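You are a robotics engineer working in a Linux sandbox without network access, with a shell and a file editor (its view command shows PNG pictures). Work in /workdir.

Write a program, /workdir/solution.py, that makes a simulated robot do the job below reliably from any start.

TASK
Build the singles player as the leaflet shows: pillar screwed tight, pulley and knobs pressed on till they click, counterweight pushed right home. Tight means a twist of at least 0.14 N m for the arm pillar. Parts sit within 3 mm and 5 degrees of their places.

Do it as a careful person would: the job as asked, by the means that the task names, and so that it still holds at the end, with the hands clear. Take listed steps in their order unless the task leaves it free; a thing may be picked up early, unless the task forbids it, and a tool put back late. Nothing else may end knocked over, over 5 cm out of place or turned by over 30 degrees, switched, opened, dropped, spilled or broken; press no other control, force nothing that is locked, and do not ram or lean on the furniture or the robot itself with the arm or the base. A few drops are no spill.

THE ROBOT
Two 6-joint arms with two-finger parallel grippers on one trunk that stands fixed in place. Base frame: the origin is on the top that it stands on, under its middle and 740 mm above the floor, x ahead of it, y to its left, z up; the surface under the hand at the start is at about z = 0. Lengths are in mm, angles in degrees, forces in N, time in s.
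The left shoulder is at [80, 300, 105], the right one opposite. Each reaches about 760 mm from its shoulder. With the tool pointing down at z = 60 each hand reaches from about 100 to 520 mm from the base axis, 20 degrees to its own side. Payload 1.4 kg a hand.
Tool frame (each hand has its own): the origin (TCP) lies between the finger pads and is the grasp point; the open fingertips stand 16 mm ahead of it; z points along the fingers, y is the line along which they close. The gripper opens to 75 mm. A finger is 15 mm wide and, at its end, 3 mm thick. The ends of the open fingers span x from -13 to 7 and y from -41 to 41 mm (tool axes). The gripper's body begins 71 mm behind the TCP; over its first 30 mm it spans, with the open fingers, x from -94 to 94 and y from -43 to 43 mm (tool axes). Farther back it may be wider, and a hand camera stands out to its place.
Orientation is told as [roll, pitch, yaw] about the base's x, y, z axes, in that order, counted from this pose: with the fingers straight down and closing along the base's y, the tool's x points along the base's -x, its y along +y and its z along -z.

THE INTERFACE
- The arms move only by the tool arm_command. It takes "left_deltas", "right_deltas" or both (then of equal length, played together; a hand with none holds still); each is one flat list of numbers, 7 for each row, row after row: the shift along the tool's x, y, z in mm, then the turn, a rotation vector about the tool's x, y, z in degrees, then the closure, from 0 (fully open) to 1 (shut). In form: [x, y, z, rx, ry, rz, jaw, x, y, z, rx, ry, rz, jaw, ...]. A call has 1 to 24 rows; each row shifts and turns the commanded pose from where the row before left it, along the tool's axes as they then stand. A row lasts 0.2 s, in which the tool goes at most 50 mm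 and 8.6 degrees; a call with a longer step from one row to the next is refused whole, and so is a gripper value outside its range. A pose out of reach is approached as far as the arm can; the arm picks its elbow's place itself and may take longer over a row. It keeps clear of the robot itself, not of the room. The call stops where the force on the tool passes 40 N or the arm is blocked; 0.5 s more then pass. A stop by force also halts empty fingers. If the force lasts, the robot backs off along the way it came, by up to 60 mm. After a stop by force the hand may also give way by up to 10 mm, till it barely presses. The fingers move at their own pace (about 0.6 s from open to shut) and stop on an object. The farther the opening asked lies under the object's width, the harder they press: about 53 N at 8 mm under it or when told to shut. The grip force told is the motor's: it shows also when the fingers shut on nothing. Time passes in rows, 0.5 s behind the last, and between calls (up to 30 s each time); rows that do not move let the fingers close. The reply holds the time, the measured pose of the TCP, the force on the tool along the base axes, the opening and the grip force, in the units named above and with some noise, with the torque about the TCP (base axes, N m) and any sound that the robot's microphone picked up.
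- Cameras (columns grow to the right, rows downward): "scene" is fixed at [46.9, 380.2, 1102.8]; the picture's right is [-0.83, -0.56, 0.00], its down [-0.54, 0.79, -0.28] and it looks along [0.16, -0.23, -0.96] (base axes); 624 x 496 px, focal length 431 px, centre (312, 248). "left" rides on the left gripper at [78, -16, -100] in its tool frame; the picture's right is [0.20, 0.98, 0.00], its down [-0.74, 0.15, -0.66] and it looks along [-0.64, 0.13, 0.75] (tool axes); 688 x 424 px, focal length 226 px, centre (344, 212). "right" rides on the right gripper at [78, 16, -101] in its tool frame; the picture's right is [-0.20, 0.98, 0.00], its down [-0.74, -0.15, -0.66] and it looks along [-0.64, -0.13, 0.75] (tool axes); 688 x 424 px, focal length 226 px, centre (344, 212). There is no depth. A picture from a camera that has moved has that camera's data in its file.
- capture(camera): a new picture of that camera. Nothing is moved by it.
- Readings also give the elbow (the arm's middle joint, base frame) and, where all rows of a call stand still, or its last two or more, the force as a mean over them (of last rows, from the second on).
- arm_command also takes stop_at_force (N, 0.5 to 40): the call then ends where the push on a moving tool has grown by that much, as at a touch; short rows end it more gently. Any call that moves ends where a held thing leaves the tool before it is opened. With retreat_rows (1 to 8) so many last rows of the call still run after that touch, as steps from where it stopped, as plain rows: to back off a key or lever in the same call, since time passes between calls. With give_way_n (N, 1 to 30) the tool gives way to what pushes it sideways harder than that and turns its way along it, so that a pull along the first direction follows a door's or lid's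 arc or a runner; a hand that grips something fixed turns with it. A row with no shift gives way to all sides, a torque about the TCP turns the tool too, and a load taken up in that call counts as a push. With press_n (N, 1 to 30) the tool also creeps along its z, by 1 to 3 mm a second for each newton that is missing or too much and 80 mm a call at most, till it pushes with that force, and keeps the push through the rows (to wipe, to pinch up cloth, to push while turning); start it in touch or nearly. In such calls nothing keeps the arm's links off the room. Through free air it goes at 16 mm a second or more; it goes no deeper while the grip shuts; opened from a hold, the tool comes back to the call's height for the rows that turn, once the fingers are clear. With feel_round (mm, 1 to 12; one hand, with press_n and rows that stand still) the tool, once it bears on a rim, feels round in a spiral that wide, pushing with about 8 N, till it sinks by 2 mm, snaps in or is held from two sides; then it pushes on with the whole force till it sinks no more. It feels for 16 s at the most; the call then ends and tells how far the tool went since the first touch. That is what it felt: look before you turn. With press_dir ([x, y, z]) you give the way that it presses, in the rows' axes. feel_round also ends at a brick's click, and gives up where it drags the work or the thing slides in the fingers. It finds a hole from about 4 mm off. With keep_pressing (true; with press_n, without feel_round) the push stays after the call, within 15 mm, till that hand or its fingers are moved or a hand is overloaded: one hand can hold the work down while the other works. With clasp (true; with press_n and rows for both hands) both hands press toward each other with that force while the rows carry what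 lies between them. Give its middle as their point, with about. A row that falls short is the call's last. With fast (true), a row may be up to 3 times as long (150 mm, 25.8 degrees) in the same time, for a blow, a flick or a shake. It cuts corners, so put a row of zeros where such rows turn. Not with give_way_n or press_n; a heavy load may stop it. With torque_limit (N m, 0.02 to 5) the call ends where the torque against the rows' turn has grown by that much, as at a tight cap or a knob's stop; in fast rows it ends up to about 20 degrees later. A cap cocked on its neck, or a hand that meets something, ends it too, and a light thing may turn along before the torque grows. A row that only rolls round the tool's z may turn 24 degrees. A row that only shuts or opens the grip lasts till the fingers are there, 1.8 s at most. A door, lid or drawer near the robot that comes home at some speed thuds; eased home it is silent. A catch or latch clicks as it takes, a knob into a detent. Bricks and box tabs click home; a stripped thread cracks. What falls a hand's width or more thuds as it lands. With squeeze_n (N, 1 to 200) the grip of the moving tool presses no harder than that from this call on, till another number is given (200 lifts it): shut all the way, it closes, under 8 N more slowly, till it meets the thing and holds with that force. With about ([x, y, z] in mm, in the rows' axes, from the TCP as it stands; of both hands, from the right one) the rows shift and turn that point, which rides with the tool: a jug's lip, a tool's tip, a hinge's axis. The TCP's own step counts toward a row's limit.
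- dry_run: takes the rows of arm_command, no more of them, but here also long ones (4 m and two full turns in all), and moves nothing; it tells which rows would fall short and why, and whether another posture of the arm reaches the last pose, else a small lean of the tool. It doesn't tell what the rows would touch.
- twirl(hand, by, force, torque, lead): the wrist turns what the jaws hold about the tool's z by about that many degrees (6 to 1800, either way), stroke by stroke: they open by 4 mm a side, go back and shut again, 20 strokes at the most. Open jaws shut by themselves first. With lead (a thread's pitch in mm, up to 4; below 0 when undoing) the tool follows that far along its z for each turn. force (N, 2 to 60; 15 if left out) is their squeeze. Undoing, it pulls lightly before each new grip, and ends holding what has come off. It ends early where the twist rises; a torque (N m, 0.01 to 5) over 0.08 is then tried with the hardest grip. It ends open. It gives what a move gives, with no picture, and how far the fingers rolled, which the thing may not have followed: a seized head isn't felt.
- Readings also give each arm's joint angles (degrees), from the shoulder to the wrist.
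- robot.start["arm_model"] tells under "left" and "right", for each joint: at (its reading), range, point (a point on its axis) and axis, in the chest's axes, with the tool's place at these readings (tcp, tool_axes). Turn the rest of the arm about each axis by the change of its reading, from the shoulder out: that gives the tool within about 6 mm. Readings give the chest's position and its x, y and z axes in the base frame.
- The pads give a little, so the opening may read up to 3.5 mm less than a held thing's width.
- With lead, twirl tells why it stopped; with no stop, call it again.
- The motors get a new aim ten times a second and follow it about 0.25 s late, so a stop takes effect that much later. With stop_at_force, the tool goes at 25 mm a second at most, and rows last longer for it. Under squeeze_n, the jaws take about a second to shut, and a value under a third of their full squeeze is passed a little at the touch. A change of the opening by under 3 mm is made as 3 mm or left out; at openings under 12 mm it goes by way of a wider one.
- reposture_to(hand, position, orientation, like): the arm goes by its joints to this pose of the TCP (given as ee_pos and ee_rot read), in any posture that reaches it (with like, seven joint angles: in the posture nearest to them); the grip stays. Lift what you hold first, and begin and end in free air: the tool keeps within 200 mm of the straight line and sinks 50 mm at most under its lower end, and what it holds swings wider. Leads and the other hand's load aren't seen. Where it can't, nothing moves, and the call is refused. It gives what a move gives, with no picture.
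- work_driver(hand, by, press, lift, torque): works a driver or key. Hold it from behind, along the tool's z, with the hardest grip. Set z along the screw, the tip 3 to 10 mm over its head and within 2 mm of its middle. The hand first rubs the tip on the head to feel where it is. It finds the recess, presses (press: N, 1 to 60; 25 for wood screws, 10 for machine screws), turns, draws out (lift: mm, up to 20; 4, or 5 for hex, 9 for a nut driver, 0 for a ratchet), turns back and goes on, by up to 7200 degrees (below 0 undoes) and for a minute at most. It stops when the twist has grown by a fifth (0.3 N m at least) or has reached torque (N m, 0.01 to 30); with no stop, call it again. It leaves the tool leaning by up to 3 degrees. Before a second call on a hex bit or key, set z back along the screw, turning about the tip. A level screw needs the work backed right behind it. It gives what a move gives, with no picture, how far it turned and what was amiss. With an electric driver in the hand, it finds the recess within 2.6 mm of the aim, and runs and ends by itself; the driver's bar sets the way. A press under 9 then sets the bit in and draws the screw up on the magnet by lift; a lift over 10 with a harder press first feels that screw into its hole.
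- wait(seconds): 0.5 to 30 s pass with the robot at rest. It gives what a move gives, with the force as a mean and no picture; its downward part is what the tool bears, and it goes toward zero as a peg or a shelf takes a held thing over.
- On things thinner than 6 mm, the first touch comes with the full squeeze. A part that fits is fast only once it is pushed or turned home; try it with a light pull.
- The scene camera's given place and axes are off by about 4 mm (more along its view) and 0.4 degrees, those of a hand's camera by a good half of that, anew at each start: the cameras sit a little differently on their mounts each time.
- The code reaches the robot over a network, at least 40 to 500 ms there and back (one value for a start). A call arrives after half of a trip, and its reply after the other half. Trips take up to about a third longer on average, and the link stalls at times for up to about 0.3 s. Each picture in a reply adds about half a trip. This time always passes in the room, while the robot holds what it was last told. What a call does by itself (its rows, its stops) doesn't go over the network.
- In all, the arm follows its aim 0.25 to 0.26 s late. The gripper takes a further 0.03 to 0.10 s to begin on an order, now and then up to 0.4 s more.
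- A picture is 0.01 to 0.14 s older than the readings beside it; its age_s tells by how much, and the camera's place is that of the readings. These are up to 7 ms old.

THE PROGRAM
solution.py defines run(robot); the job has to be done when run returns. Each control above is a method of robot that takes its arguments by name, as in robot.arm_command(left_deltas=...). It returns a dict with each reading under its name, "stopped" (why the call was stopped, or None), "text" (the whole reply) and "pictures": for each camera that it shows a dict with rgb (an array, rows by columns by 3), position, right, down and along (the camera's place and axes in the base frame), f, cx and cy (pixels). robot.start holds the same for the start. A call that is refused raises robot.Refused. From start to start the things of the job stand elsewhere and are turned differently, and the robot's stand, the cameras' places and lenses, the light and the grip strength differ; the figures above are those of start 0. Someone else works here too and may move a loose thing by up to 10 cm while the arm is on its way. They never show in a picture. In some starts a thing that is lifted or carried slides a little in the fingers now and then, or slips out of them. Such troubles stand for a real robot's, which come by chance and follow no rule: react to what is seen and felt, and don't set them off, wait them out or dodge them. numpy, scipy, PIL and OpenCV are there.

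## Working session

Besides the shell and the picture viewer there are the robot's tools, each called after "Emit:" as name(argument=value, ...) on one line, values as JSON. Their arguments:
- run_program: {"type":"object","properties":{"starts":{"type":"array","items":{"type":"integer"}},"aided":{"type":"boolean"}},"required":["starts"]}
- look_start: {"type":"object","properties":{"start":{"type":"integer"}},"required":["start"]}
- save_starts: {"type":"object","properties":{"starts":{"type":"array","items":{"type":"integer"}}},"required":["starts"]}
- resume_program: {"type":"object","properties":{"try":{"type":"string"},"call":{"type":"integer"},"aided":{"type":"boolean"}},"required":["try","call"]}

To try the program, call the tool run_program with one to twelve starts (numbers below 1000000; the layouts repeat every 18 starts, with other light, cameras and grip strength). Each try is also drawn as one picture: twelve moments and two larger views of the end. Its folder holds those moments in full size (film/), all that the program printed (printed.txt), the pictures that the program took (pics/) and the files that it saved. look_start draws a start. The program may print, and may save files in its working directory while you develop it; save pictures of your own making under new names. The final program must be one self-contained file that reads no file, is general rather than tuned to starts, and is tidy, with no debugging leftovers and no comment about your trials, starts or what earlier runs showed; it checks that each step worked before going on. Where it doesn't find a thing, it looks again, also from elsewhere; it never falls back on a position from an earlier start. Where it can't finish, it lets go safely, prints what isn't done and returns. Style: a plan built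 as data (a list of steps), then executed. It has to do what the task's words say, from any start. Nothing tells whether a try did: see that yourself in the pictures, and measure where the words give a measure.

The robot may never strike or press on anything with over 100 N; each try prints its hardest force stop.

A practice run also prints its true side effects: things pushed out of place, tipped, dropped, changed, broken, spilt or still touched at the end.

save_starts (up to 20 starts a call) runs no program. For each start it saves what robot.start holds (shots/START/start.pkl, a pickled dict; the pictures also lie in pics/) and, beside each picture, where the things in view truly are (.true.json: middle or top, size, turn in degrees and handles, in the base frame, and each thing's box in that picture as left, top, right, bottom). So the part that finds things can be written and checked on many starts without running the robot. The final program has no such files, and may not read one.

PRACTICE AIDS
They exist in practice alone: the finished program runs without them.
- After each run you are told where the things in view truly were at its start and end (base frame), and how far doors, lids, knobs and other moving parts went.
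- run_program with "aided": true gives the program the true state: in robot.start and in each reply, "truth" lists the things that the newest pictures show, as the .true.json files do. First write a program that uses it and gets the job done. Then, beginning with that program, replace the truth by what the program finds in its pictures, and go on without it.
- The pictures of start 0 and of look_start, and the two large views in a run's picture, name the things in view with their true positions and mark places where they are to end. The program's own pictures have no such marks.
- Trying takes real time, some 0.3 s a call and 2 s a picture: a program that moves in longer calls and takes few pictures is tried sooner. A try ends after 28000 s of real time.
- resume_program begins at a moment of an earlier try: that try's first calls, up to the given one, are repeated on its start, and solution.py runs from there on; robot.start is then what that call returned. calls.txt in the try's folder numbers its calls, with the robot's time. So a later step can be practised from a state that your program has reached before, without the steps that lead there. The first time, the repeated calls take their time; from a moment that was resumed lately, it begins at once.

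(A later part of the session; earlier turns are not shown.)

```bash
cd /workdir; cat src/a_geom.py src/b_kit.py
```

```text
"""Builds the singles player from its kit, with two soft arms that work by sight and feel.

The arms first calibrate themselves on the plinth and the mat and find the parts by fitting
models to their pictures. Then they work through PLAN, one part after the other.
Lengths are in mm and angles in degrees; a pose is a 4 x 4 matrix.
"""
import copy
import itertools
import re
from collections import namedtuple
from contextlib import suppress
from dataclasses import dataclass, replace
from functools import cache
from operator import attrgetter

import cv2
import numpy as np
from scipy.optimize import least_squares, linprog
from scipy.spatial import ConvexHull
from scipy.spatial.transform import Rotation


class Trouble(Exception):
    """A move did not work out as it was meant to."""


class Adrift(Trouble):
    """The plinth has been moved."""


class Astray(Trouble):
    """A part is not where, or not as, it was thought to be."""


# ---------------------------------------------------------------- poses and solids

EYE = np.eye(4)
UP = np.array([0., 0., 1.])


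def shift(x=0., y=0., z=0.):
    T = EYE.copy()
    T[:3, 3] = x, y, z
    return T


def turn(i, j, angle):
    T = EYE.copy()
    T[i, i] = T[j, j] = np.cos(np.radians(angle))
    T[j, i] = np.sin(np.radians(angle))
    T[i, j] = -T[j, i]
    return T


def rx(angle):
    return turn(1, 2, angle)


def ry(angle):
    return turn(2, 0, angle)


def rz(angle):
    return turn(0, 1, angle)


def twist(v):
    """The pose that a shift and a rotation vector make."""
    T = shift(*v[:3])
    T[:3, :3] = cv2.Rodrigues(np.radians(np.asarray(v[3:], float)))[0]
    return T


def untwist(T):
    w = np.array([T[2, 1] - T[1, 2], T[0, 2] - T[2, 0], T[1, 0] - T[0, 1]]) / 2
    sine = norm(w)
    angle = np.degrees(np.arctan2(sine, (np.trace(T) - 2) / 2))
    return np.r_[T[:3, 3], w * angle / max(sine, 1e-12)]


def inv(T):
    out = EYE.copy()
    out[:3, :3] = T[:3, :3].T
    out[:3, 3] = -T[:3, 3] @ T[:3, :3]
    return out


def move(T, points):
    return np.asarray(points) @ T[:3, :3].T + T[:3, 3]


def unmove(T, points):
    return (points - T[:3, 3]) @ T[:3, :3]


def norm(v):
    return np.sqrt(np.einsum('...i,...i', v, v))


def unit(v):
    return v / np.maximum(norm(v), 1e-12)[..., None]


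def angle_between(a, b):
    return np.degrees(np.arccos(np.clip(unit(a) @ unit(b), -1, 1)))


def heading(v):
    return np.degrees(np.arctan2(v[1], v[0]))


def levelled(X, z):
    """The pose X set upright at height z."""
    return shift(X[0, 3], X[1, 3], z) @ rz(heading(X[:, 0]))


def untilted(X):
    """The turn of X, with its steepest axis set plumb."""
    steepest = X[:3, np.argmax(abs(X[2, :3]))]
    axis = np.cross(steepest * np.sign(steepest[2]), UP)
    return twist(np.r_[0, 0, 0, unit(axis) * np.degrees(np.arcsin(norm(axis)))]) @ shift(*-X[:3, 3]) @ X


def dotted(lines, step):
    """Points along straight lines, and the lines' direction at each."""
    points, ways = [np.zeros((0, 3))], [np.zeros((0, 3))]
    for a, b in lines:
        a, b = np.asarray(a, float), np.asarray(b, float)
        n = max(1, int(norm(b - a) / step))
        points.append(a + (np.arange(n)[:, None] + .5) / n * (b - a))
        ways.append(np.tile(unit(b - a), (n, 1)))
    return np.vstack(points), np.vstack(ways)


def loop(corners):
    return list(zip(corners, corners[1:] + corners[:1]))


def circle(radius, z, n):
    a = np.arange(n) * 2 * np.pi / n
    return np.c_[radius * np.cos(a), radius * np.sin(a), z + 0 * a]


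class Solid:
    """A convex body, or a ring if it has a bore along its own z; `at` places it, and `lines` show on it."""

    def __init__(self, corners, at=EYE, bore=0., colour=None, lines=(), step=1.2):
        corners = np.asarray(corners, float)
        hull = ConvexHull(corners)
        self.at, self.bore, self.colour = at, bore, colour
        self.corners = corners[hull.vertices]
        self.planes = hull.equations[np.unique(hull.equations.round(3), axis=0, return_index=True)[1]]
        self.middle = (corners.min(0) + corners.max(0)) / 2
        self.centre, self.radius = move(at, self.middle), norm(corners - self.middle).max()
        creases = [corners[np.delete(face, k)] for i, face in enumerate(hull.simplices)
                   for k, j in enumerate(hull.neighbors[i])
                   if i < j and hull.equations[i, :3] @ hull.equations[j, :3] < .999]
        self.dots = np.vstack([self.corners, dotted(creases, max(3.5, self.radius / 12))[0]])
        self.rims = dotted(lines, step)

    def moved(self, T):
        other = copy.copy(self)
        other.at, other.centre = T @ self.at, move(T, self.centre)
        return other

    def grown(self, by):
        other = copy.copy(self)
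        other.planes, other.radius = self.planes - (0, 0, 0, by), self.radius + by
        return other

    def gap(self, points):
        """How far each point lies outside, at least."""
        p = unmove(self.at, points)
        gaps = (p @ self.planes[:, :3].T + self.planes[:, 3]).max(-1)
        return np.maximum(gaps, self.bore - norm(p[..., :2])) if self.bore else gaps

    def hides(self, eye, points, grow=0.):
        """Which points this body screens from the eye."""
        eye = unmove(self.at, eye)
        rays = unmove(self.at, points) - eye
        far = norm(rays)
        rays /= far[:, None]
        to = self.middle - eye
        near = np.flatnonzero(to @ to - (rays @ to) ** 2 < (self.radius + grow) ** 2)
        hidden = np.zeros(len(points), bool)
        if len(near):
            rays = rays[near]
            slope = rays @ self.planes[:, :3].T
            meet = (grow - .05 - self.planes[:, :3] @ eye - self.planes[:, 3]) / (slope + 1e-12)
            enter = np.where(slope < 0, meet, 0).max(1)
            leave = np.minimum(np.where(slope >= 0, meet, 1e9).min(1), far[near] - .3)
            widest = np.maximum(*(norm((eye + rays * t[:, None])[:, :2]) for t in (enter, leave)))
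            hidden[near] = (enter < leave) & (widest >= self.bore - grow)
        return hidden

    def limbs(self, eye):
        """The lines of the outline that depend on where it is seen from."""
        return []

    def edges(self, eye):
        points, ways = dotted(self.limbs(unmove(self.at, eye)), 1.2)
        return (move(self.at, np.vstack([self.rims[0], points])),
                np.vstack([self.rims[1], ways]) @ self.at[:3, :3].T)


class Lathe(Solid):
    """A turned body, given by (radius, z) pairs; marks are further circles that show."""

    def __init__(self, profile, marks=(), **more):
        widest = max(r for r, _ in profile)
        sides = 12 if widest < 5 else 24 if widest < 50 else 48
        super().__init__(np.vstack([circle(r, z, sides) for r, z in profile]), **more)
        self.profile = profile
        rims = np.vstack([circle(r, z, int(14 + 24 * np.sqrt(max(r - 2, 0)))) for r, z in [*profile, *marks]])
        self.rims = rims, unit(np.cross(UP, rims))
        if self.bore:
            self.dots = np.vstack([self.dots, *(circle(self.bore, z, 48) for _, z in profile)])

    def limbs(self, eye):
        lines = []
        for (r0, z0), (r1, z1) in zip(self.profile, self.profile[1:]):
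            cosine = (r0 + (r1 - r0) * (eye[2] - z0) / (z1 - z0)) / max(norm(eye[:2]), 1e-6)
            if abs(cosine) < 1 and z1 - z0 > 2.5:
                for side in (1, -1):
                    T = rz(heading(eye) + side * np.degrees(np.arccos(cosine)))
                    lines.append(move(T, [(r0, 0, z0), (r1, 0, z1)]))
        return lines


class Box(Solid):
    """A box whose upright edges may be rounded; marks are further lines that show."""

    def __init__(self, low, high, rounded=0., marks=(), **more):
        (x0, y0, z0), (x1, y1, z1) = low, high
        self.rounded, self.span = rounded, (z0, z1)
        self.posts = np.array([(x1, y1), (x0, y1), (x0, y0), (x1, y0)]) - rounded * np.array(
            [(1, 1), (-1, 1), (-1, -1), (1, -1)])
        ring = [post + rounded * np.array([np.cos(a), np.sin(a)]) for i, post in enumerate(self.posts)
                for a in (i + np.linspace(0, 1, 4 if rounded else 1)) * np.pi / 2]
        lines = [line for z in self.span for line in loop([(*p, z) for p in ring])]
        uprights = [] if rounded else [((*p, z0), (*p, z1)) for p in ring]
        super().__init__([(*p, z) for p in ring for z in self.span], lines=[*lines, *uprights, *marks], **more)

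    def limbs(self, eye):
        lines = []
        for (i, post), side in itertools.product(enumerate(self.posts if self.rounded else []), (1, -1)):
            away = eye[:2] - post
            a = np.radians(heading(away)) + side * np.arccos(min(1, self.rounded / norm(away)))
            if (a - i * np.pi / 2) % (2 * np.pi) < np.pi / 2:
                lines.append([(*(post + self.rounded * np.array([np.cos(a), np.sin(a)])), z) for z in self.span])
        return lines


def placed(solids, T):
    return [solid.moved(T) for solid in solids]


def dots_of(solids):
    return np.vstack([move(solid.at, solid.dots) for solid in solids])


class Obstacles:
    """Solids that stand on the table, gathered for quick questions about the room between them."""

    def __init__(self, solids):
        self.solids = solids
        self.centres = np.array([s.centre for s in solids])
        self.radii = np.array([s.radius for s in solids])
        self.dots = [move(s.at, s.dots) for s in solids]

    def room(self, movers, enough, hopeless=0.):
        """The least gap to the moving solids; it counts no further than `enough`."""
        least = enough
        for mover in movers:
            dots = move(mover.at, mover.dots)
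            for i in np.flatnonzero(mover.gap(self.centres) - self.radii < least):
                if self.solids[i].gap(mover.centre) - mover.radius < least:
                    least = min(least, self.solids[i].gap(dots).min(), mover.gap(self.dots[i]).min())
                    if least < hopeless:
                        return least
        return least


# ---------------------------------------------------------------- the kit and the leaflet's steps

MAT_TOP, CRADLE_BED, PLINTH_TOP = 8., 11., 46.
TABLE_END = 600.    # how far the table reaches to either side of the mat's middle
SPINDLE, IDLER_POST, MOTOR = shift(-38.1, 5.1), shift(-68.8, 36), shift(-87.2, 54.4)
STUD, SOCKET = shift(100.3, 58.3), shift(100.4, -32)
VOLUME_SHAFT, SPEED_SHAFT = shift(45, -84.1), shift(-112.2, -86.3)


def rod(radius, z0, z1, **more):
    return Lathe([(radius, z0), (radius, z1)], **more)


def ring(radius, bore, height, **more):
    return rod(radius, 0, height, bore=bore, marks=[(bore, 0), (bore, height)], **more)


def frame(x, y, z):
    return loop([(x, y, z), (-x, y, z), (-x, -y, z), (x, -y, z)])


def fork(x, y, top, gap, floor):
    """A black bar with a slot across its top."""
    outline = [(x, 0), (x, top), (gap, top), (gap, floor), (-gap, floor), (-gap, top), (-x, top), (-x, 0)]
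    front, back = ([(a, side, z) for a, z in outline] for side in (y, -y))
    blocks = ((-x, x), (0, floor), [*loop(front), *loop(back), *zip(front, back)]), *(
        ((side * gap, side * x), (floor, top), []) for side in (1, -1))
    return [Solid(list(itertools.product(xs, (-y, y), zs)), lines=lines, colour='black') for xs, zs, lines in blocks]


PLINTH = [Box((-135, -107.9, -30.4), (135, 107.9, 0), 7.5, step=3, colour='brown'),
          rod(3.5, 0, 46.5, at=SPINDLE), rod(3, 0, 18.3, at=IDLER_POST),
          rod(2.5, 0, 12.5, at=MOTOR), rod(7.6, 0, 1, at=MOTOR),
          rod(4.1, 0, 12.8, at=STUD), rod(16, 0, 1.1, at=STUD),
          rod(3, 0, 9.9, at=VOLUME_SHAFT), rod(3, 0, 10, at=SPEED_SHAFT),
          Box((-12.2, -10.25, 0), (12.2, 10.25, 11.7), 2, frame(8.4, 6.3, 11.7), at=SOCKET)]
MAT = [Box((-155, -410, -8), (155, 410, 0), 20, step=6, colour='blue')]
CRADLE = [Box((-14, -15, 0), (14, 15, 6), at=shift(y=-275))]
LEAFLET = [Solid([(x, y, z) for x, z in ((0, 0), (135, 265), (193, 0)) for y in (-210, 210)], colour='white')]
TABLE = Box((-70, -900, -40), (900, 900, 0), step=100)
MAST = [rod(49, 0, 45), rod(38, 45, 115), Solid(np.vstack([circle(24, 100, 8), circle(30, 650, 8) - (190, 0, 0)]))]
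FOOT_PLATES = [Box((6, y - 114, 0), (103, y + 114, 12), step=100) for y in (300, -300)]


@dataclass(eq=False)
class Part:
    """A loose part. Its own frame has z along its bore or post, and its foot at z = 0."""
    name: str
    solids: list            # the fingers take the first of them
    band: tuple             # the stretch of z where they may take it
    folds: int = 0          # how many ways round it fits; 0 for any
    sides: tuple = ()       # if it is not round: the turns about z from which it can be taken
    two_faced: bool = False  # the same either way up
    spare: float = 1.7      # how far the fingertips stay above its underside

    def width(self, side):
        return np.ptp(move(rz(-side), self.solids[0].corners)[:, 1])

    def lowest(self, X):
        return min(move(X @ solid.at, solid.corners)[:, 2].min() for solid in self.solids)

    def middle(self, X):
        return move(X, self.solids[0].middle)

    def yaws(self, attitude, step):
        """The turns about the upright, so far apart, that make a difference to the part in that attitude."""
        if abs(attitude[2, 2]) < .5:
            return range(0, 180 if self.two_faced else 360, step)
        return range(0, 360 // self.folds if self.folds else 1, step)

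    def attitudes(self):
        """The ways in which it may come to rest, upright first."""
        ways = [EYE, ry(90)] + [ry(180)] * (not self.two_faced) + [ry(-90), rx(90)] * bool(self.folds)
        extents = [np.ptp(dots_of(placed(self.solids, way)), axis=0) for way in ways]
        return [way for way, size in zip(ways, extents) if way is EYE or size[2] < 2 * size.min()]


ALONG_TUBE = shift(0, 0, 12) @ rx(-90)
PIVOT_TO_WEIGHT, WEIGHT_LENGTH = 27., 18.3      # the first from the pivot's front to the seated weight's
BEARING = Part('brass bearing', [Lathe([(13.45, 0), (13.9, .45), (13.9, 9.55), (13.45, 10)], [(3.9, 0), (3.9, 10)],
                                       colour='yellow')], (0, 10), two_faced=True)
HUB = Part('platter hub', [rod(26, 0, 10, marks=[(4, 0)], colour='black'),
                           Lathe([(15.1, 10), (15.1, 18.5), (13.6, 20)], [(3.7, 20)], colour='black')], (0, 10))
PULLEY = Part('motor pulley', [Lathe([(8, 0), (8, 14.85), (7.25, 16)], [(3.3, 0)], colour='yellow')], (0, 16))
IDLER = Part('idler wheel', [rod(17, 0, 17.2, marks=[(3.8, 0), (3.8, 17.2)], colour='orange')], (0, 17),
             two_faced=True)
PLATTER = Part('spoked platter', [ring(24.9, 15.7, 10, colour='grey'), ring(86, 64.6, 10, colour='grey'),
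                                  *(Box((24, -7.5, 1), (64.6, 7.5, 9), step=2.5, at=rz(a), colour='grey')
                                    for a in (45, 135, 225, 315))],
               (0, 10), folds=4, sides=(0, 90, 180, 270), two_faced=True)
ADAPTER = Part('singles adapter', [Lathe([(18.5, 0), (18.5, 9.9), (15.1, 14.4)], [(3.7, 14.4), (3.7, 0)],
                                         colour='yellow')], (0, 10))
PILLAR = Part('arm pillar', [Lathe([(13.2, 0), (13.2, 29), (12.2, 30)], [(4.5, 0)], colour='grey'),
                             Lathe([(3, 30), (3, 52.7), (1.8, 54)], colour='grey')], (6, 30))
REST = Part('arm rest', fork(7.8, 5.7, 48, 5.6, 39.2), (18, 39), folds=2, sides=(0, 90, 180, 270))
TONE_ARM = Part('tone arm', [rod(11.9, 0, 22, marks=[(4, 22)], colour='black'),
                             rod(4.55, -124.8, -8, at=ALONG_TUBE, colour='grey'),
                             rod(7, 10, 15.6, at=ALONG_TUBE, colour='black'),
                             rod(4.3, 15.6, 41.1, at=ALONG_TUBE, colour='grey'),
                             Box((-8.9, -156.3, 13), (8.9, -124.8, 16.6), colour='black'),
                             Box((-6.4, -154.2, 0), (6.4, -133.5, 13), colour='red'),
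                             Box((8.9, -146.4, 14.6), (21.1, -141.7, 15.8), colour='black')],
                (0, 22), folds=1, sides=(90, 270, 65, 115, 245, 295))
WEIGHT = Part('counterweight', [rod(11.6, 0, WEIGHT_LENGTH, marks=[(5.3, 0), (5.3, WEIGHT_LENGTH)], colour='black')],
              (0, 18), two_faced=True, spare=6)
VOLUME_KNOB = Part('volume knob', [Lathe([(14.25, 0), (14.25, 16.8), (13.05, 18)], [(4, 0)], colour='cream')],
                   (2.5, 18))
SPEED_KNOB = Part('speed knob', [Lathe([(10.25, 0), (10.25, 16.8), (9, 18)], [(4, 0)], colour='red')], (2.5, 18))


@dataclass(eq=False)
class Step:
    part: Part
    how: str            # 'slip' on, 'press' on, 'click' on, 'screw' on, or 'squeeze' on from behind
    seat: np.ndarray    # where it ends, in the plinth's frame
    travel: float       # how far it slides along its own z from the first touch to its seat
    stiff: float = 0.   # the last stretch of that way, which takes more than a light push

    @property
    def force(self):
        """The most that it may take to push the part to its seat."""
        return 30 if self.how in ('press', 'click') else 12


PLAN = [
    Step(BEARING, 'press', SPINDLE, 46.5, 39),
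    Step(HUB, 'slip', SPINDLE @ shift(z=10), 36.5),
    Step(PULLEY, 'click', MOTOR @ shift(z=2), 10.5, 3.5),
    Step(IDLER, 'slip', IDLER_POST, 18.3),
    Step(PLATTER, 'slip', SPINDLE @ shift(z=20), 10),
    Step(ADAPTER, 'slip', SPINDLE @ shift(z=30), 16.5),
    Step(PILLAR, 'screw', STUD @ shift(z=2), 10.8, 4.2),
    Step(REST, 'slip', SOCKET, 11.7),
    Step(TONE_ARM, 'slip', STUD @ shift(z=32), 24),
    Step(WEIGHT, 'squeeze', STUD @ shift(z=32) @ ALONG_TUBE @ shift(z=15.6), 25.7, 19),
    Step(VOLUME_KNOB, 'click', VOLUME_SHAFT @ shift(z=1), 9, 2.5),
    Step(SPEED_KNOB, 'click', SPEED_SHAFT @ shift(z=1), 9, 2.5),
]
PARTS = [step.part for step in PLAN]
```

```bash
cd /workdir; cat src/c_sight.py src/d_arm.py
```

```text
# ---------------------------------------------------------------- pictures and model fitting

COARSE = (7, 5, 3.5, 2.3, 1.5, 1, .7, .6)       # how far off, in pixels, an edge is looked for, round by round
FINE = COARSE[2:]
SUPPORT = attrgetter('support')

# Colours as log(red / green), log(blue / green) and log(brightness / the mat's), with how far each strays.
COLOURS = {'table': ((.14, -.32, .1), (.055, .075, .28)),
           'blue': ((-.17, .17, 0), (.035, .035, .35)),
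           'brown': ((.33, -.26, -.45), (.06, .08, .3)),
           'white': ((.02, -.04, .55), (.04, .06, .2)),
           'grey': ((-.01, 0, .05), (.05, .07, .28)),
           'black': ((-.02, .04, -1.1), (.07, .1, .4)),
           'red': ((1.05, -.07, -.25), (.25, .12, .35)),
           'orange': ((.65, -.58, -.1), (.12, .14, .35)),
           'yellow': ((.2, -1.15, -.2), (.12, .33, .55)),
           'cream': ((.06, -.22, .38), (.03, .05, .17))}
NAMES = list(COLOURS)
MISTAKEN = {('grey', 'white'): 1, ('grey', 'cream'): .5, ('grey', 'black'): .2, ('cream', 'white'): .9,
            ('cream', 'grey'): .3, ('black', 'grey'): .2, ('red', 'orange'): .3, ('orange', 'red'): .3}   # true, seen
LIKENESS = np.array([[MISTAKEN.get((true, seen), true == seen) for true in NAMES] for seen in NAMES], np.float32)


class Camera:
    """One of the robot's cameras; the mat's blue in its first pictures sets its white balance."""

    def __init__(self, robot, name):
        self.robot, self.name = robot, name
        self.samples = []       # tones from where the mat is to be expected

    def capture(self):
        view = View(self.robot.capture(camera=self.name)['pictures'][self.name])
        view.names = self.colour_names(view)
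        return view

    def mat_tone(self, view, tones):
        """How the mat looks to this camera: it is the bluest thing on the table in front of the robot."""
        if len(self.samples) < 12:
            v, u = np.mgrid[:view.size[1]:6, :view.size[0]:6].reshape(2, -1)
            rays = view.rays(np.c_[u, v])
            spots = view.eye - rays * view.eye[2] / np.minimum(rays[:, 2:], -.01)
            self.samples.append(tones[v, u][(abs(spots[:, :2] - (355, 0)) < (150, 550)).all(1)])
        samples = np.vstack(self.samples)
        blueness = samples[:, 1] - samples[:, 0]
        return np.median(samples[blueness > np.percentile(blueness, 95) - .12], axis=0)

    def colour_names(self, view):
        """The nearest of COLOURS for each pixel."""
        smooth = cv2.GaussianBlur(view.rgb.astype(np.float32), (0, 0), .6) + 4
        r, g, b = np.log(smooth).transpose(2, 0, 1)
        tones = np.dstack([r - g, b - g, np.log(smooth.mean(2))])
        tones -= np.float32(self.mat_tone(view, tones) - COLOURS['blue'][0])
        misses = [np.square(norm((tones - np.float32(mean)) / np.float32(stray))) + 2 * np.log(stray).sum()
                  for mean, stray in COLOURS.values()]
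        return np.where(smooth.min(2) > 224, NAMES.index('white'), np.argmin(misses, axis=0)).astype(np.uint8)


def camera_pose(picture):
    T = shift(*picture['position'])
    T[:3, :3] = Rotation.from_matrix(np.c_[picture['right'], picture['down'], picture['along']]).as_matrix()
    return T


class View:
    """A picture with its camera's pose and the parts of the robot that screen it."""

    def __init__(self, picture):
        self.rgb, self.T = picture['rgb'], camera_pose(picture)
        self.lab = cv2.cvtColor(self.rgb.astype(np.float32) / 255, cv2.COLOR_RGB2Lab)
        self.focal, self.centre = picture['f'], np.array([picture['cx'], picture['cy']]) - .5
        self.size = np.array(self.rgb.shape[1::-1])
        self.names, self.screens = None, []

    @property
    def eye(self):
        return self.T[:3, 3]

    def pixels(self, points):
        p = unmove(self.T, points)
        return self.centre + self.focal * p[..., :2] / np.maximum(p[..., 2:], 1e-3)

    def rays(self, pixels):
        flat = (pixels - self.centre) / self.focal
        return np.concatenate([flat, np.ones_like(flat[..., :1])], -1) @ self.T[:3, :3].T

    def sees(self, points, screens=(), own=()):
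        pixels = self.pixels(points)
        seen = np.flatnonzero(((pixels > 3) & (pixels < self.size - 4)).all(1))
        for solids, grow in ((own, 0), ([*self.screens, *screens], 1.3)):
            for solid in self.in_line(solids, points[seen]):
                seen = seen[~solid.hides(self.eye, points[seen], grow)]
        return np.bincount(seen, minlength=len(points)) > 0

    def in_line(self, solids, points):
        """Those solids that may lie between the eye and the points."""
        if not len(solids) or not len(points):
            return []
        to = np.array([solid.centre for solid in solids]) - self.eye
        middle = points.mean(0)
        ray = middle - self.eye
        share = np.clip(to @ ray / (ray @ ray), 0, 1)
        near = norm(to - share[:, None] * ray) < norm(points - middle).max() + 2 + np.array([s.radius for s in solids])
        return itertools.compress(solids, near)

    def evidence(self, colour, against, stride):
        """Far points behind a grid of pixels, with +1 where the colour shows and -1 where it plainly doesn't."""
        v, u = np.mgrid[stride // 2:self.size[1]:stride, stride // 2:self.size[0]:stride].reshape(2, -1)
        names = self.names[v, u]
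        votes = 1. * (names == NAMES.index(colour)) - np.isin(names, [NAMES.index(name) for name in against])
        far = self.eye + 3000 * self.rays(np.c_[u, v])
        on_table = TABLE.hides(self.eye, far) | (colour == 'white')
        keep = (votes != 0) & on_table & self.sees(self.eye + (far - self.eye) * .3)
        return far[keep], votes[keep]

    def contrast(self, solids, screens):
        """How much more the solids' colours show inside their outline than round it; None if they are out of sight."""
        dots = dots_of(solids)
        corners = self.pixels(dots)
        low, high = np.clip([corners.min(0) - 9, corners.max(0) + 9], 0, self.size - 1).astype(int)
        stride = int(np.sqrt(np.prod(high - low)) / 45) + 1
        v, u = np.mgrid[low[1]:high[1]:stride, low[0]:high[0]:stride].reshape(2, -1)
        rays, likeness = unit(self.rays(np.c_[u, v])), LIKENESS[self.names[v, u]]
        near, far = self.eye + rays * norm(dots.mean(0) - self.eye), self.eye + 3000 * rays
        inside, close, around = (np.array([solid.hides(self.eye, far, grow) for solid in solids]) for grow in (-1, 2, 7))
        own = np.array([likeness[:, NAMES.index(solid.colour)] for solid in solids])
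        shown = inside.any(0) & self.sees(near, screens)
        beside = around.any(0) & ~close.any(0) & self.sees(near)
        if shown.sum() < max(8, .3 * inside.any(0).sum()) or beside.sum() < 8:
            return None
        return (own * inside).max(0)[shown].mean() - (own * around).max(0)[beside].mean()

    def steps(self, pixels, along, across, reach):
        """Where the colour steps, looking across an edge from each pixel, and how much each step counts."""
        offsets = np.arange(-reach - 1, reach + 1.01, .5)
        grid = pixels[:, None] + offsets[:, None] * across[:, None]
        colours = sum(cv2.remap(self.lab, np.float32(grid + side * along[:, None]), None, cv2.INTER_CUBIC,
                                borderMode=cv2.BORDER_REPLICATE) for side in (-1, 0, 1)) / 3
        slope = norm((colours[:, 2:] - colours[:, :-2]) * (1, 1.5, 1.5))
        before, here, after = slope[:, :-2], slope[:, 1:-1], slope[:, 2:]
        peak = (here >= before) & (here > after) & (here > 1.5)
        where = offsets[2:-2] + peak * .25 * (before - after) / np.minimum(before - 2 * here + after, -1e-6)
        return where, peak * here ** 2.5 / (here ** 2 + 36)


@dataclass
class Fit:
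    pose: np.ndarray
    support: float      # the share of the model's visible edges that the pictures show
    count: int          # how many points of its edges were in view
    info: np.ndarray    # how firmly the pictures fix the pose


def fit(views, solids, X, spread, about=None, rounds=COARSE, screens=(), swell=1e-4):
    """Moves a model from the pose X till its edges lie on those in the pictures.

    `spread` tells how far it may shift and turn along the axes of the frame `about`,
    and `swell` by what share the thing may look larger or smaller than its model.
    """
    about = shift(*move(X, solids[0].middle)) if about is None else about
    prior, total, change = np.diag(1 / np.square([*spread, swell])), np.zeros(7), np.zeros(7)
    for blur in rounds:
        found, model = [], placed(solids, X)
        for view in views:
            points, ways = (np.vstack(a) for a in zip(*(solid.edges(view.eye) for solid in model)))
            seen = view.sees(points, screens, model)
            if seen.sum() < 5:
                continue
            points, pixels = points[seen], view.pixels(points[seen])
            along = unit(view.pixels(points + .1 * ways[seen]) - pixels)
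            across = np.c_[-along[:, 1], along[:, 0]]
            p = unmove(view.T, points)
            pull = np.c_[across, -(across * p[:, :2]).sum(1) / p[:, 2]] * view.focal / p[:, 2:]
            pull = pull @ view.T[:3, :3].T
            growth = (pull * (points - move(X, solids[0].middle))).sum(1)
            pull = pull @ about[:3, :3]
            found.append((np.c_[pull, np.radians(np.cross(unmove(about, points), pull)), growth],
                          *view.steps(pixels, along, across, np.ceil(2.5 * blur))))
        if not found:
            return Fit(X, 0., 0, np.zeros((6, 6)))
        J, where, worth = (np.vstack(a) for a in zip(*found))
        change[:6] = 0
        for _ in range(4):
            weights = worth * np.exp(-.5 * np.square((where - (J @ change)[:, None]) / blur))
            mass = weights.sum(1)
            sure = mass / (mass + .5)
            weighted = J.T * sure / (4 * blur ** 2)
            misses = (weights * where).sum(1) / (mass + 1e-9)
            change = np.linalg.solve(weighted @ J + prior, weighted @ misses - prior @ total)
        total[:6] += change[:6]
        X = about @ twist(change[:6]) @ inv(about) @ X
    return Fit(X, sure.mean(), len(sure), (weighted @ J)[:6, :6])


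def best_of(score, start, spread, rounds=9, tries=50):
    """Where the score is highest, by a shrinking random search."""
    random = np.random.default_rng(0)
    best, spread = np.array([start], float), np.array(spread, float)
    for _ in range(rounds):
        guesses = np.vstack([best, best.mean(0) + spread * random.normal(size=(tries, len(spread)))])
        best = guesses[np.argsort([-score(guess) for guess in guesses])[:8]]
        spread = .4 * spread + .6 * best.std(0)
    return best[0]


# ---------------------------------------------------------------- the arms

LOW = np.array([-148., -88, 27, -88, 2, -118])
HIGH = np.array([173., 118, 175, 88, 178, 118])
STRETCHED = 38.     # with the elbow straighter than this, the hand is hard to place
PLAY = np.array([.3, .7, .47, .34, .35, .4])       # how far friction lets each joint trail its command
STIFFNESS = np.array([80., 80, 80, 10, 10, 10])    # of the joints, in N m a radian
# How an arm differs from its readings: joint offsets, the sag of three joints, the shift and tilt of its foot.
USUAL_ERRORS = np.array([0, 0, .2, 0, 0, 0, .43, .13, .45, 0, 0, 0, -.1, -.7])
ERROR_SPREAD = np.array([1, 1, 1, 4, 3, 3, .2, .25, .3, 15, 10, 5, .5, .6])
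PARKED = np.array([-50., -25, 100, 75, 90, 0])
FLEX = .2           # mm a newton that the arm bends without its readings telling
OPEN = 75.
LEEWAY = 10.        # how much nearer than their rough shapes tell the robot may let a hand come to its own arm
GRIPPER = shift(-44, 0, -166.3) @ ry(180)

FINGER = np.array([(7.5, 0, 15.5), (-4, 0, 15.5), (-18, 0, 0), (-45, 0, -36), (-60, 0, -65), (8, 0, -65),
                   (7.5, 3, 15.5), (-4, 3, 15.5), (7.5, 7.6, -10), (8, 25, -55), (8, 25, -70), (-60, 25, -65)])
FINGERS = [Solid(FINGER * (1, side, 1)) for side in (1, -1)]
HAND = [Box((-94, -50, -105), (10, 50, -68), step=50), Box((-82, -38, -205), (-6, 38, -105), step=50)]
CAMERA_BODY = np.array([(x, y, z) for x in (62, 94) for y in (-33, 1) for z in (-84, -120)]
                       + [(0, y, z) for y in (-10, 10) for z in (-118, -145)])
LINKS = [rod(50, -105, 45), Box((-36, -40, 30), (36, 40, 300), step=50),
         Solid([(x, y, z) for y in (-42, 42) for x, z in ((-38, -36), (-38, 96), (40, -36), (280, 25), (280, 96))]),
         Solid([(x, y, z) for y in (-42, 42)
                for x, z in ((-40, -105), (-40, 30), (40, 30), (90, -36), (90, -110))])]

# Edges of the left gripper's two fingers that its camera sees, as from the finger's inner face.
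FINGER_EDGES = {-1: [((6.8, -2.1, 14.7), (6, -7.1, -11.2)), ((6, -7.1, -11.2), (7.2, -24.5, -55.5)),
                     ((7.8, -24.7, -62.3), (8, -4.8, -62.3)), ((-3.1, .9, 13.6), (-21.1, .7, -10.3)),
                     ((-21.1, .7, -10.3), (-40.3, .7, -52.6))],
                1: [((6.7, 2.5, 14.7), (5.9, 7.7, -10)), ((5.9, 7.7, -10), (7.3, 23.4, -53.3)),
                    ((6.6, -.7, 14.1), (7.4, 2.6, -54.2)), ((-18.7, .5, .6), (-43.1, .5, -33.8)),
                    ((7.8, -29.9, -64.2), (7.8, 22.1, -64.1))]}


class Wires(Solid):
    """Lines that show in a picture but screen nothing."""

    def hides(self, eye, points, grow=0.):
        return np.zeros(len(points), bool)


def fingers(width):
    return [finger.moved(shift(y=side * width / 2)) for finger, side in zip(FINGERS, (1, -1))]


def read_pose(position, orientation):
    return shift(*position) @ rz(orientation[2]) @ ry(orientation[1]) @ rx(orientation[0]) @ ry(180)


class Arm:
    """One arm: its kinematics as read and as calibrated, and moves that allow for its soft joints."""

    def __init__(self, robot, name, sounds):
        self.robot, self.name, self.side = robot, name, 1 if name == 'left' else -1
        self.camera, self.camera_body = Camera(robot, name), Solid(CAMERA_BODY * (1, self.side, 1))
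        self.foot, self.errors = np.array([60., 300 * self.side]), USUAL_ERRORS
        self.droop = np.zeros(6)        # the middle of each joint's play
        self.strain = np.zeros(6)       # how far the command leads each joint for the sake of a push
        self.jaw, self.sounds = OPEN, sounds
        self.take(robot.start)
        self.aim, self.home = self.frames(self.q)[-1], self.q
        self.rated_mount = self.mount = inv(self.aim) @ camera_pose(robot.start['pictures'][name])

    # Kinematics

    def frames(self, q):
        """The links' poses and the tool's, going by the readings alone."""
        foot = shift(*self.foot, 105) @ rz(-self.side * q[0])
        upper = foot @ shift(20) @ ry(q[1])
        fore = upper @ shift(z=264) @ ry(q[2] - 90)
        wrist = fore @ shift(245, 0, 60) @ ry(q[3] - 90)
        tool = wrist @ shift(z=-74) @ rx(self.side * (q[4] - 90)) @ rz(self.side * q[5]) @ GRIPPER
        return foot, upper, fore, wrist, tool

    def joints(self, T):
        """The inverse of frames; beyond the arm's length the elbow is straight."""
        T = T @ inv(GRIPPER)
        wrist = T[:3, 3] - (*self.foot, 105)
        azimuth = heading(wrist)
        M = rz(-azimuth) @ T
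        pitch = np.arctan2(M[0, 2], M[2, 2])
        angles = self.elbow(norm(wrist[:2]) - 20 + 74 * np.sin(pitch), wrist[2] + 74 * np.cos(pitch))
        return np.array([-self.side * azimuth, *angles, np.degrees(pitch) - sum(angles) + 180,
                         90 - self.side * np.degrees(np.arcsin(M[1, 2])), self.side * heading(M[1, 1::-1])])

    @staticmethod
    def elbow(out, up):
        """The shoulder's and the elbow's angle that put the forearm's end there."""
        fore = np.hypot(245, 60)
        cosine = np.clip((out ** 2 + up ** 2 - 264 ** 2 - fore ** 2) / (2 * 264 * fore), -1, 1)
        bend = np.arccos(cosine)
        return np.degrees([np.arctan2(out, up) - np.arctan2(fore * np.sin(bend), 264 + fore * cosine),
                           bend + np.arctan2(60, 245)])

    def offsets(self, q, errors):
        """How far the joints truly stand from their readings."""
        upper, fore, hand = np.radians(np.cumsum(q[1:4]) - (0, 90, 180))
        wrist = -1.04 * np.sin(hand)
        elbow = .1 * wrist + .44 * np.cos(fore) + .11 * np.sin(fore)
        return errors[:6] + np.r_[0, errors[6:9] * (elbow + .8 * np.sin(upper), elbow, wrist), 0, 0]

    def footing(self, errors):
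        return shift(*self.foot) @ twist(np.r_[errors[9:], 0]) @ shift(*-self.foot)

    def tool(self, q=None, errors=None):
        """Where the tool truly is."""
        q, errors = self.q if q is None else q, self.errors if errors is None else errors
        return self.footing(errors) @ self.frames(q + self.offsets(q, errors))[-1]

    def solve(self, T, spare=1.5):
        """The readings at which the tool truly is at T, or None if that is too near a joint's limit."""
        true = self.joints(inv(self.footing(self.errors)) @ T)
        q = true - self.offsets(true - self.errors[:6], self.errors)
        return q if (q > LOW + spare).all() and (q < HIGH - spare).all() else None

    def body(self, q=None, width=None):
        """The solids of the hand, and those of the links."""
        q = self.q if q is None else q
        *links, tool = self.footing(self.errors) @ self.frames(q + self.offsets(q, self.errors))
        hand = placed([*fingers(self.width if width is None else width), *HAND, self.camera_body], tool)
        return hand, [link.moved(T) for link, T in zip(LINKS, links)]

    # Commands

    def take(self, reply):
        self.q = self.joints(read_pose(reply[self.name + '_ee_pos'], reply[self.name + '_ee_rot']))
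        self.width, self.stopped, self.text = reply[self.name + '_width'], reply['stopped'], reply['text']
        self.sounds += re.findall('snap|click|pop', ''.join(re.findall('heard:.*', self.text)))

    def resign(self):
        """Gives up the commanded pose for the one that was reached, as the robot does after a stop."""
        self.aim, self.strain = self.frames(self.q)[-1], np.zeros(6)

    def send(self, aims, **options):
        """Commands these poses of the tool, in the readings' terms, one a row."""
        rows = []
        for aim in aims:
            step = untwist(inv(self.aim) @ aim)
            for left in range(int(max(norm(step[:3]) / 49, norm(step[3:]) / 8.4)) + 1, 0, -1):
                step = untwist(inv(self.aim) @ aim) / left
                rows.append([*step, 1 - self.jaw / OPEN])
                self.aim = self.aim @ twist(step)
        for i in range(0, len(rows), 24):
            self.take(self.robot.arm_command(**{self.name + '_deltas': np.ravel(rows[i:i + 24]).tolist()}, **options))
            if self.stopped or 'out of reach' in self.text:
                self.resign() if self.stopped else self.recentre()
                return False
        return True

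    def allows(self, path, last):
        """Whether the robot, which keeps well clear of itself, would go through the path's last postures."""
        picks = np.unique(np.linspace(0, len(path) - 1, 20).round().astype(int))
        aims = [self.aim, *(self.frames(path[i])[-1] for i in picks)]
        rows = [[*untwist(inv(a) @ b), 1 - self.jaw / OPEN] for a, b in zip(aims, aims[1:])]
        try:
            text = self.robot.dry_run(**{self.name + '_deltas': np.ravel(rows).tolist()})['text']
        except self.robot.Refused:
            return True
        short = re.search(r'short: row ([\d, ]+)', text)
        return not short or picks[int(re.findall(r'\d+', short[1])[-1]) - 1] < len(path) - last

    def cramped(self, q):
        """Whether the hand comes near the arm's own foot or the mast."""
        hand, links = self.body(q, OPEN)
        return Obstacles(links[:2] + MAST).room(hand, 36, 36) < 36

    def drive(self, path, strain=None, **options):
        """Takes the joints along a path, leading each by its play and, in touch, by the strain that it is to bear."""
        lead, at = np.clip(self.joints(self.aim) - self.q + self.droop - self.strain, -PLAY, PLAY) - self.droop, self.q
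        self.strain = np.zeros(6) if strain is None else strain
        way, run, aims = np.zeros(6), np.zeros(6), []
        for q in path:
            moving = abs(q - at) > .04
            now = np.where(moving, np.sign(q - at), way)
            run = np.where(now == way, run, 0) + moving * abs(q - at)
            lead = np.where(moving, now * PLAY - self.droop, lead)
            way, at = now, np.where(moving, q, at)
            aims.append(self.frames(np.clip(at + lead + self.strain, LOW + .2, HIGH - .2))[-1])
        done = self.send(aims, **options)
        if done and strain is None:
            self.droop += .4 * (run > .8) * (self.q - self.joints(self.aim) + way * PLAY - self.droop)
        return done

    def nudge(self, goal):
        """A small correction, made with the joints that can make it most exactly."""
        now = self.tool()
        lead = self.joints(self.aim) - self.q + self.droop
        J = np.array([untwist(inv(now) @ self.tool(self.q + row)) for row in np.eye(6)]).T
        scale = np.array([1, 1, 1, .6, .6, .8])
        J, miss = J * scale[:, None], untwist(inv(now) @ goal) * scale
        best = None
        for used in itertools.product((0, 1), repeat=6):
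            A = J * used
            change = np.linalg.solve(A.T @ A + .3 * np.eye(6), A.T @ miss)
            doubt = np.where(lead * np.sign(change) > .3 * PLAY, .1, .2)
            cost = np.square(miss - A @ change).sum() + np.square(A * doubt).sum()
            if best is None or cost < best[0]:
                best = cost, change
        way = np.sign(best[1])
        lead = np.where(way == 0, np.clip(lead, -.5 * PLAY, .5 * PLAY), way * np.maximum(lead * way, .65 * PLAY))
        if not self.send([self.frames(np.clip(self.q + best[1] + lead - self.droop, LOW + .2, HIGH - .2))[-1]]):
            raise Trouble(f'the {self.name} arm was stopped')

    def straight(self, goal, start=None, step=20.):
        """The joints' path for a straight move, or None if it leaves the arm's reach."""
        start = self.tool() if start is None else start
        v, swing = untwist(inv(start) @ goal), abs(self.joints(goal) - self.joints(start)).max()
        n = int(max(norm(v[:3]) / step, norm(v[3:]) / 5, swing / 3.5)) + 1
        path = [self.solve(start @ twist(v * t), .3) for t in np.r_[np.arange(1, n) / n, 1 - .2 / n, 1]]
        return None if any(q is None for q in path) else path

    def strain_for(self, force, q):
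        """How far the command must lead each joint for the tool to push with that force."""
        levers = np.array([self.tool(q + row)[:3, 3] for row in np.eye(6)]) - self.tool(q)[:3, 3]
        return np.degrees(np.degrees(levers / 1000) @ force / STIFFNESS)

    def glide(self, goal, step=20., force=None):
        """Moves the tool straight to the goal, pushing there with the force if one is given."""
        path = self.straight(goal, step=step)
        if path is None:
            raise Trouble(f'the {self.name} arm cannot reach there')
        if not self.drive(path, None if force is None else self.strain_for(force, self.q)) and force is None:
            raise Trouble(f'the {self.name} arm was stopped')

    def settle(self, goal, within):
        """Corrects the tool's pose in free air till it is within so many mm of the goal."""
        for _ in range(5):
            miss = untwist(inv(goal) @ self.tool())
            if norm(miss[:3]) < within and norm(miss[3:]) < 1.2:
                break
            self.nudge(goal)

    def creep(self, goal, way, until):
        """Steps along `way`, closely on the line to the goal, till that is `until` mm off. Tells if it got there."""
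        stalls, was = 0, np.inf
        for _ in range(14):
            miss = (goal - self.tool())[:3, 3]
            short = miss @ way
            if short < until + .6:
                return True
            stalls, was = stalls + 1 if was - short < .3 else 0, short
            if stalls > 2:
                break
            stride = 1.7 if norm(miss - short * way) < .8 else .7
            self.nudge(shift(*way * (stride - short)) @ goal)
        return False

    def push(self, goal, way, most, beyond=1.5):
        """Goes on along `way` till it is past the goal, hears a snap or pushes with `most`.

        The tool keeps the goal's orientation but follows whatever guides it sideways. Gives how far it stays short.
        """
        force, was, heard = 0., None, len(self.sounds)
        for _ in range(25):
            at = self.tool()[:3, 3]
            short = (goal[:3, 3] - at) @ way + FLEX * force
            if was is not None:
                force = max(0., force + .7 * (stride - was + short))
                if short < -beyond or force > most or self.stopped or self.sounds[heard:]:
                    break
            stride, was = np.clip(short + 3, 5, 5 if was is None else 9), short
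            self.glide(shift(*at + stride * way - goal[:3, 3]) @ goal, 4, force * way)
        return short

    def ease(self):
        """Ends a push where the tool stands."""
        self.drive([self.q] * 2, np.zeros(6))

    def recentre(self):
        """Makes the present pose the commanded one, after a call that has moved the command by itself."""
        roll, pitch, yaw = Rotation.from_matrix((self.frames(self.q)[-1] @ ry(180))[:3, :3]).as_euler('xyz', degrees=True)
        self.resign()
        self.take(self.robot.reposture_to(hand=self.name, position=self.aim[:3, 3].tolist(), orientation=[roll, pitch, yaw]))

    def grip(self, width, **options):
        self.jaw = float(np.clip(width, 0, OPEN))
        self.send([self.aim], **options)

    # The hand's camera

    def look(self, beside):
        """Takes a picture; if the arm has stirred since it was last read, it waits and takes another."""
        for _ in range(4):
            view = self.camera.capture()
            if norm(view.eye - (self.frames(self.q)[-1] @ self.rated_mount)[:3, 3]) < 3:
                break
            self.take(self.robot.wait(seconds=.5))
        view.arm, view.q, view.width, view.beside = self, self.q, self.width, beside
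        self.aim_view(view)
        return view

    def aim_view(self, view):
        hand, links = self.body(view.q, view.width)
        view.T, view.screens = self.tool(view.q) @ self.mount, hand[:-1] + links[:2] + view.beside

    def find_mount(self, views):
        """Measures how the camera sits on the hand, from the open fingers in its pictures."""
        lines = [(np.array(line) + (0, side * OPEN / 2, 0)) * (1, self.side, 1)
                 for side, edges in FINGER_EDGES.items() for line in edges]
        views = [copy.copy(view) for view in views]
        for view in views:
            view.T, view.screens = self.rated_mount, []
        wires = [Wires(np.vstack(lines), lines=lines, step=2.5)]
        fits = [fit(views, wires, shift(x, y), (2.5, 2.5, 2.5, .2, .2, .2), self.rated_mount, FINE)
                for x in (-2.5, 2.5) for y in (-2, 2)]
        self.mount = inv(max(fits, key=SUPPORT).pose) @ self.rated_mount
```

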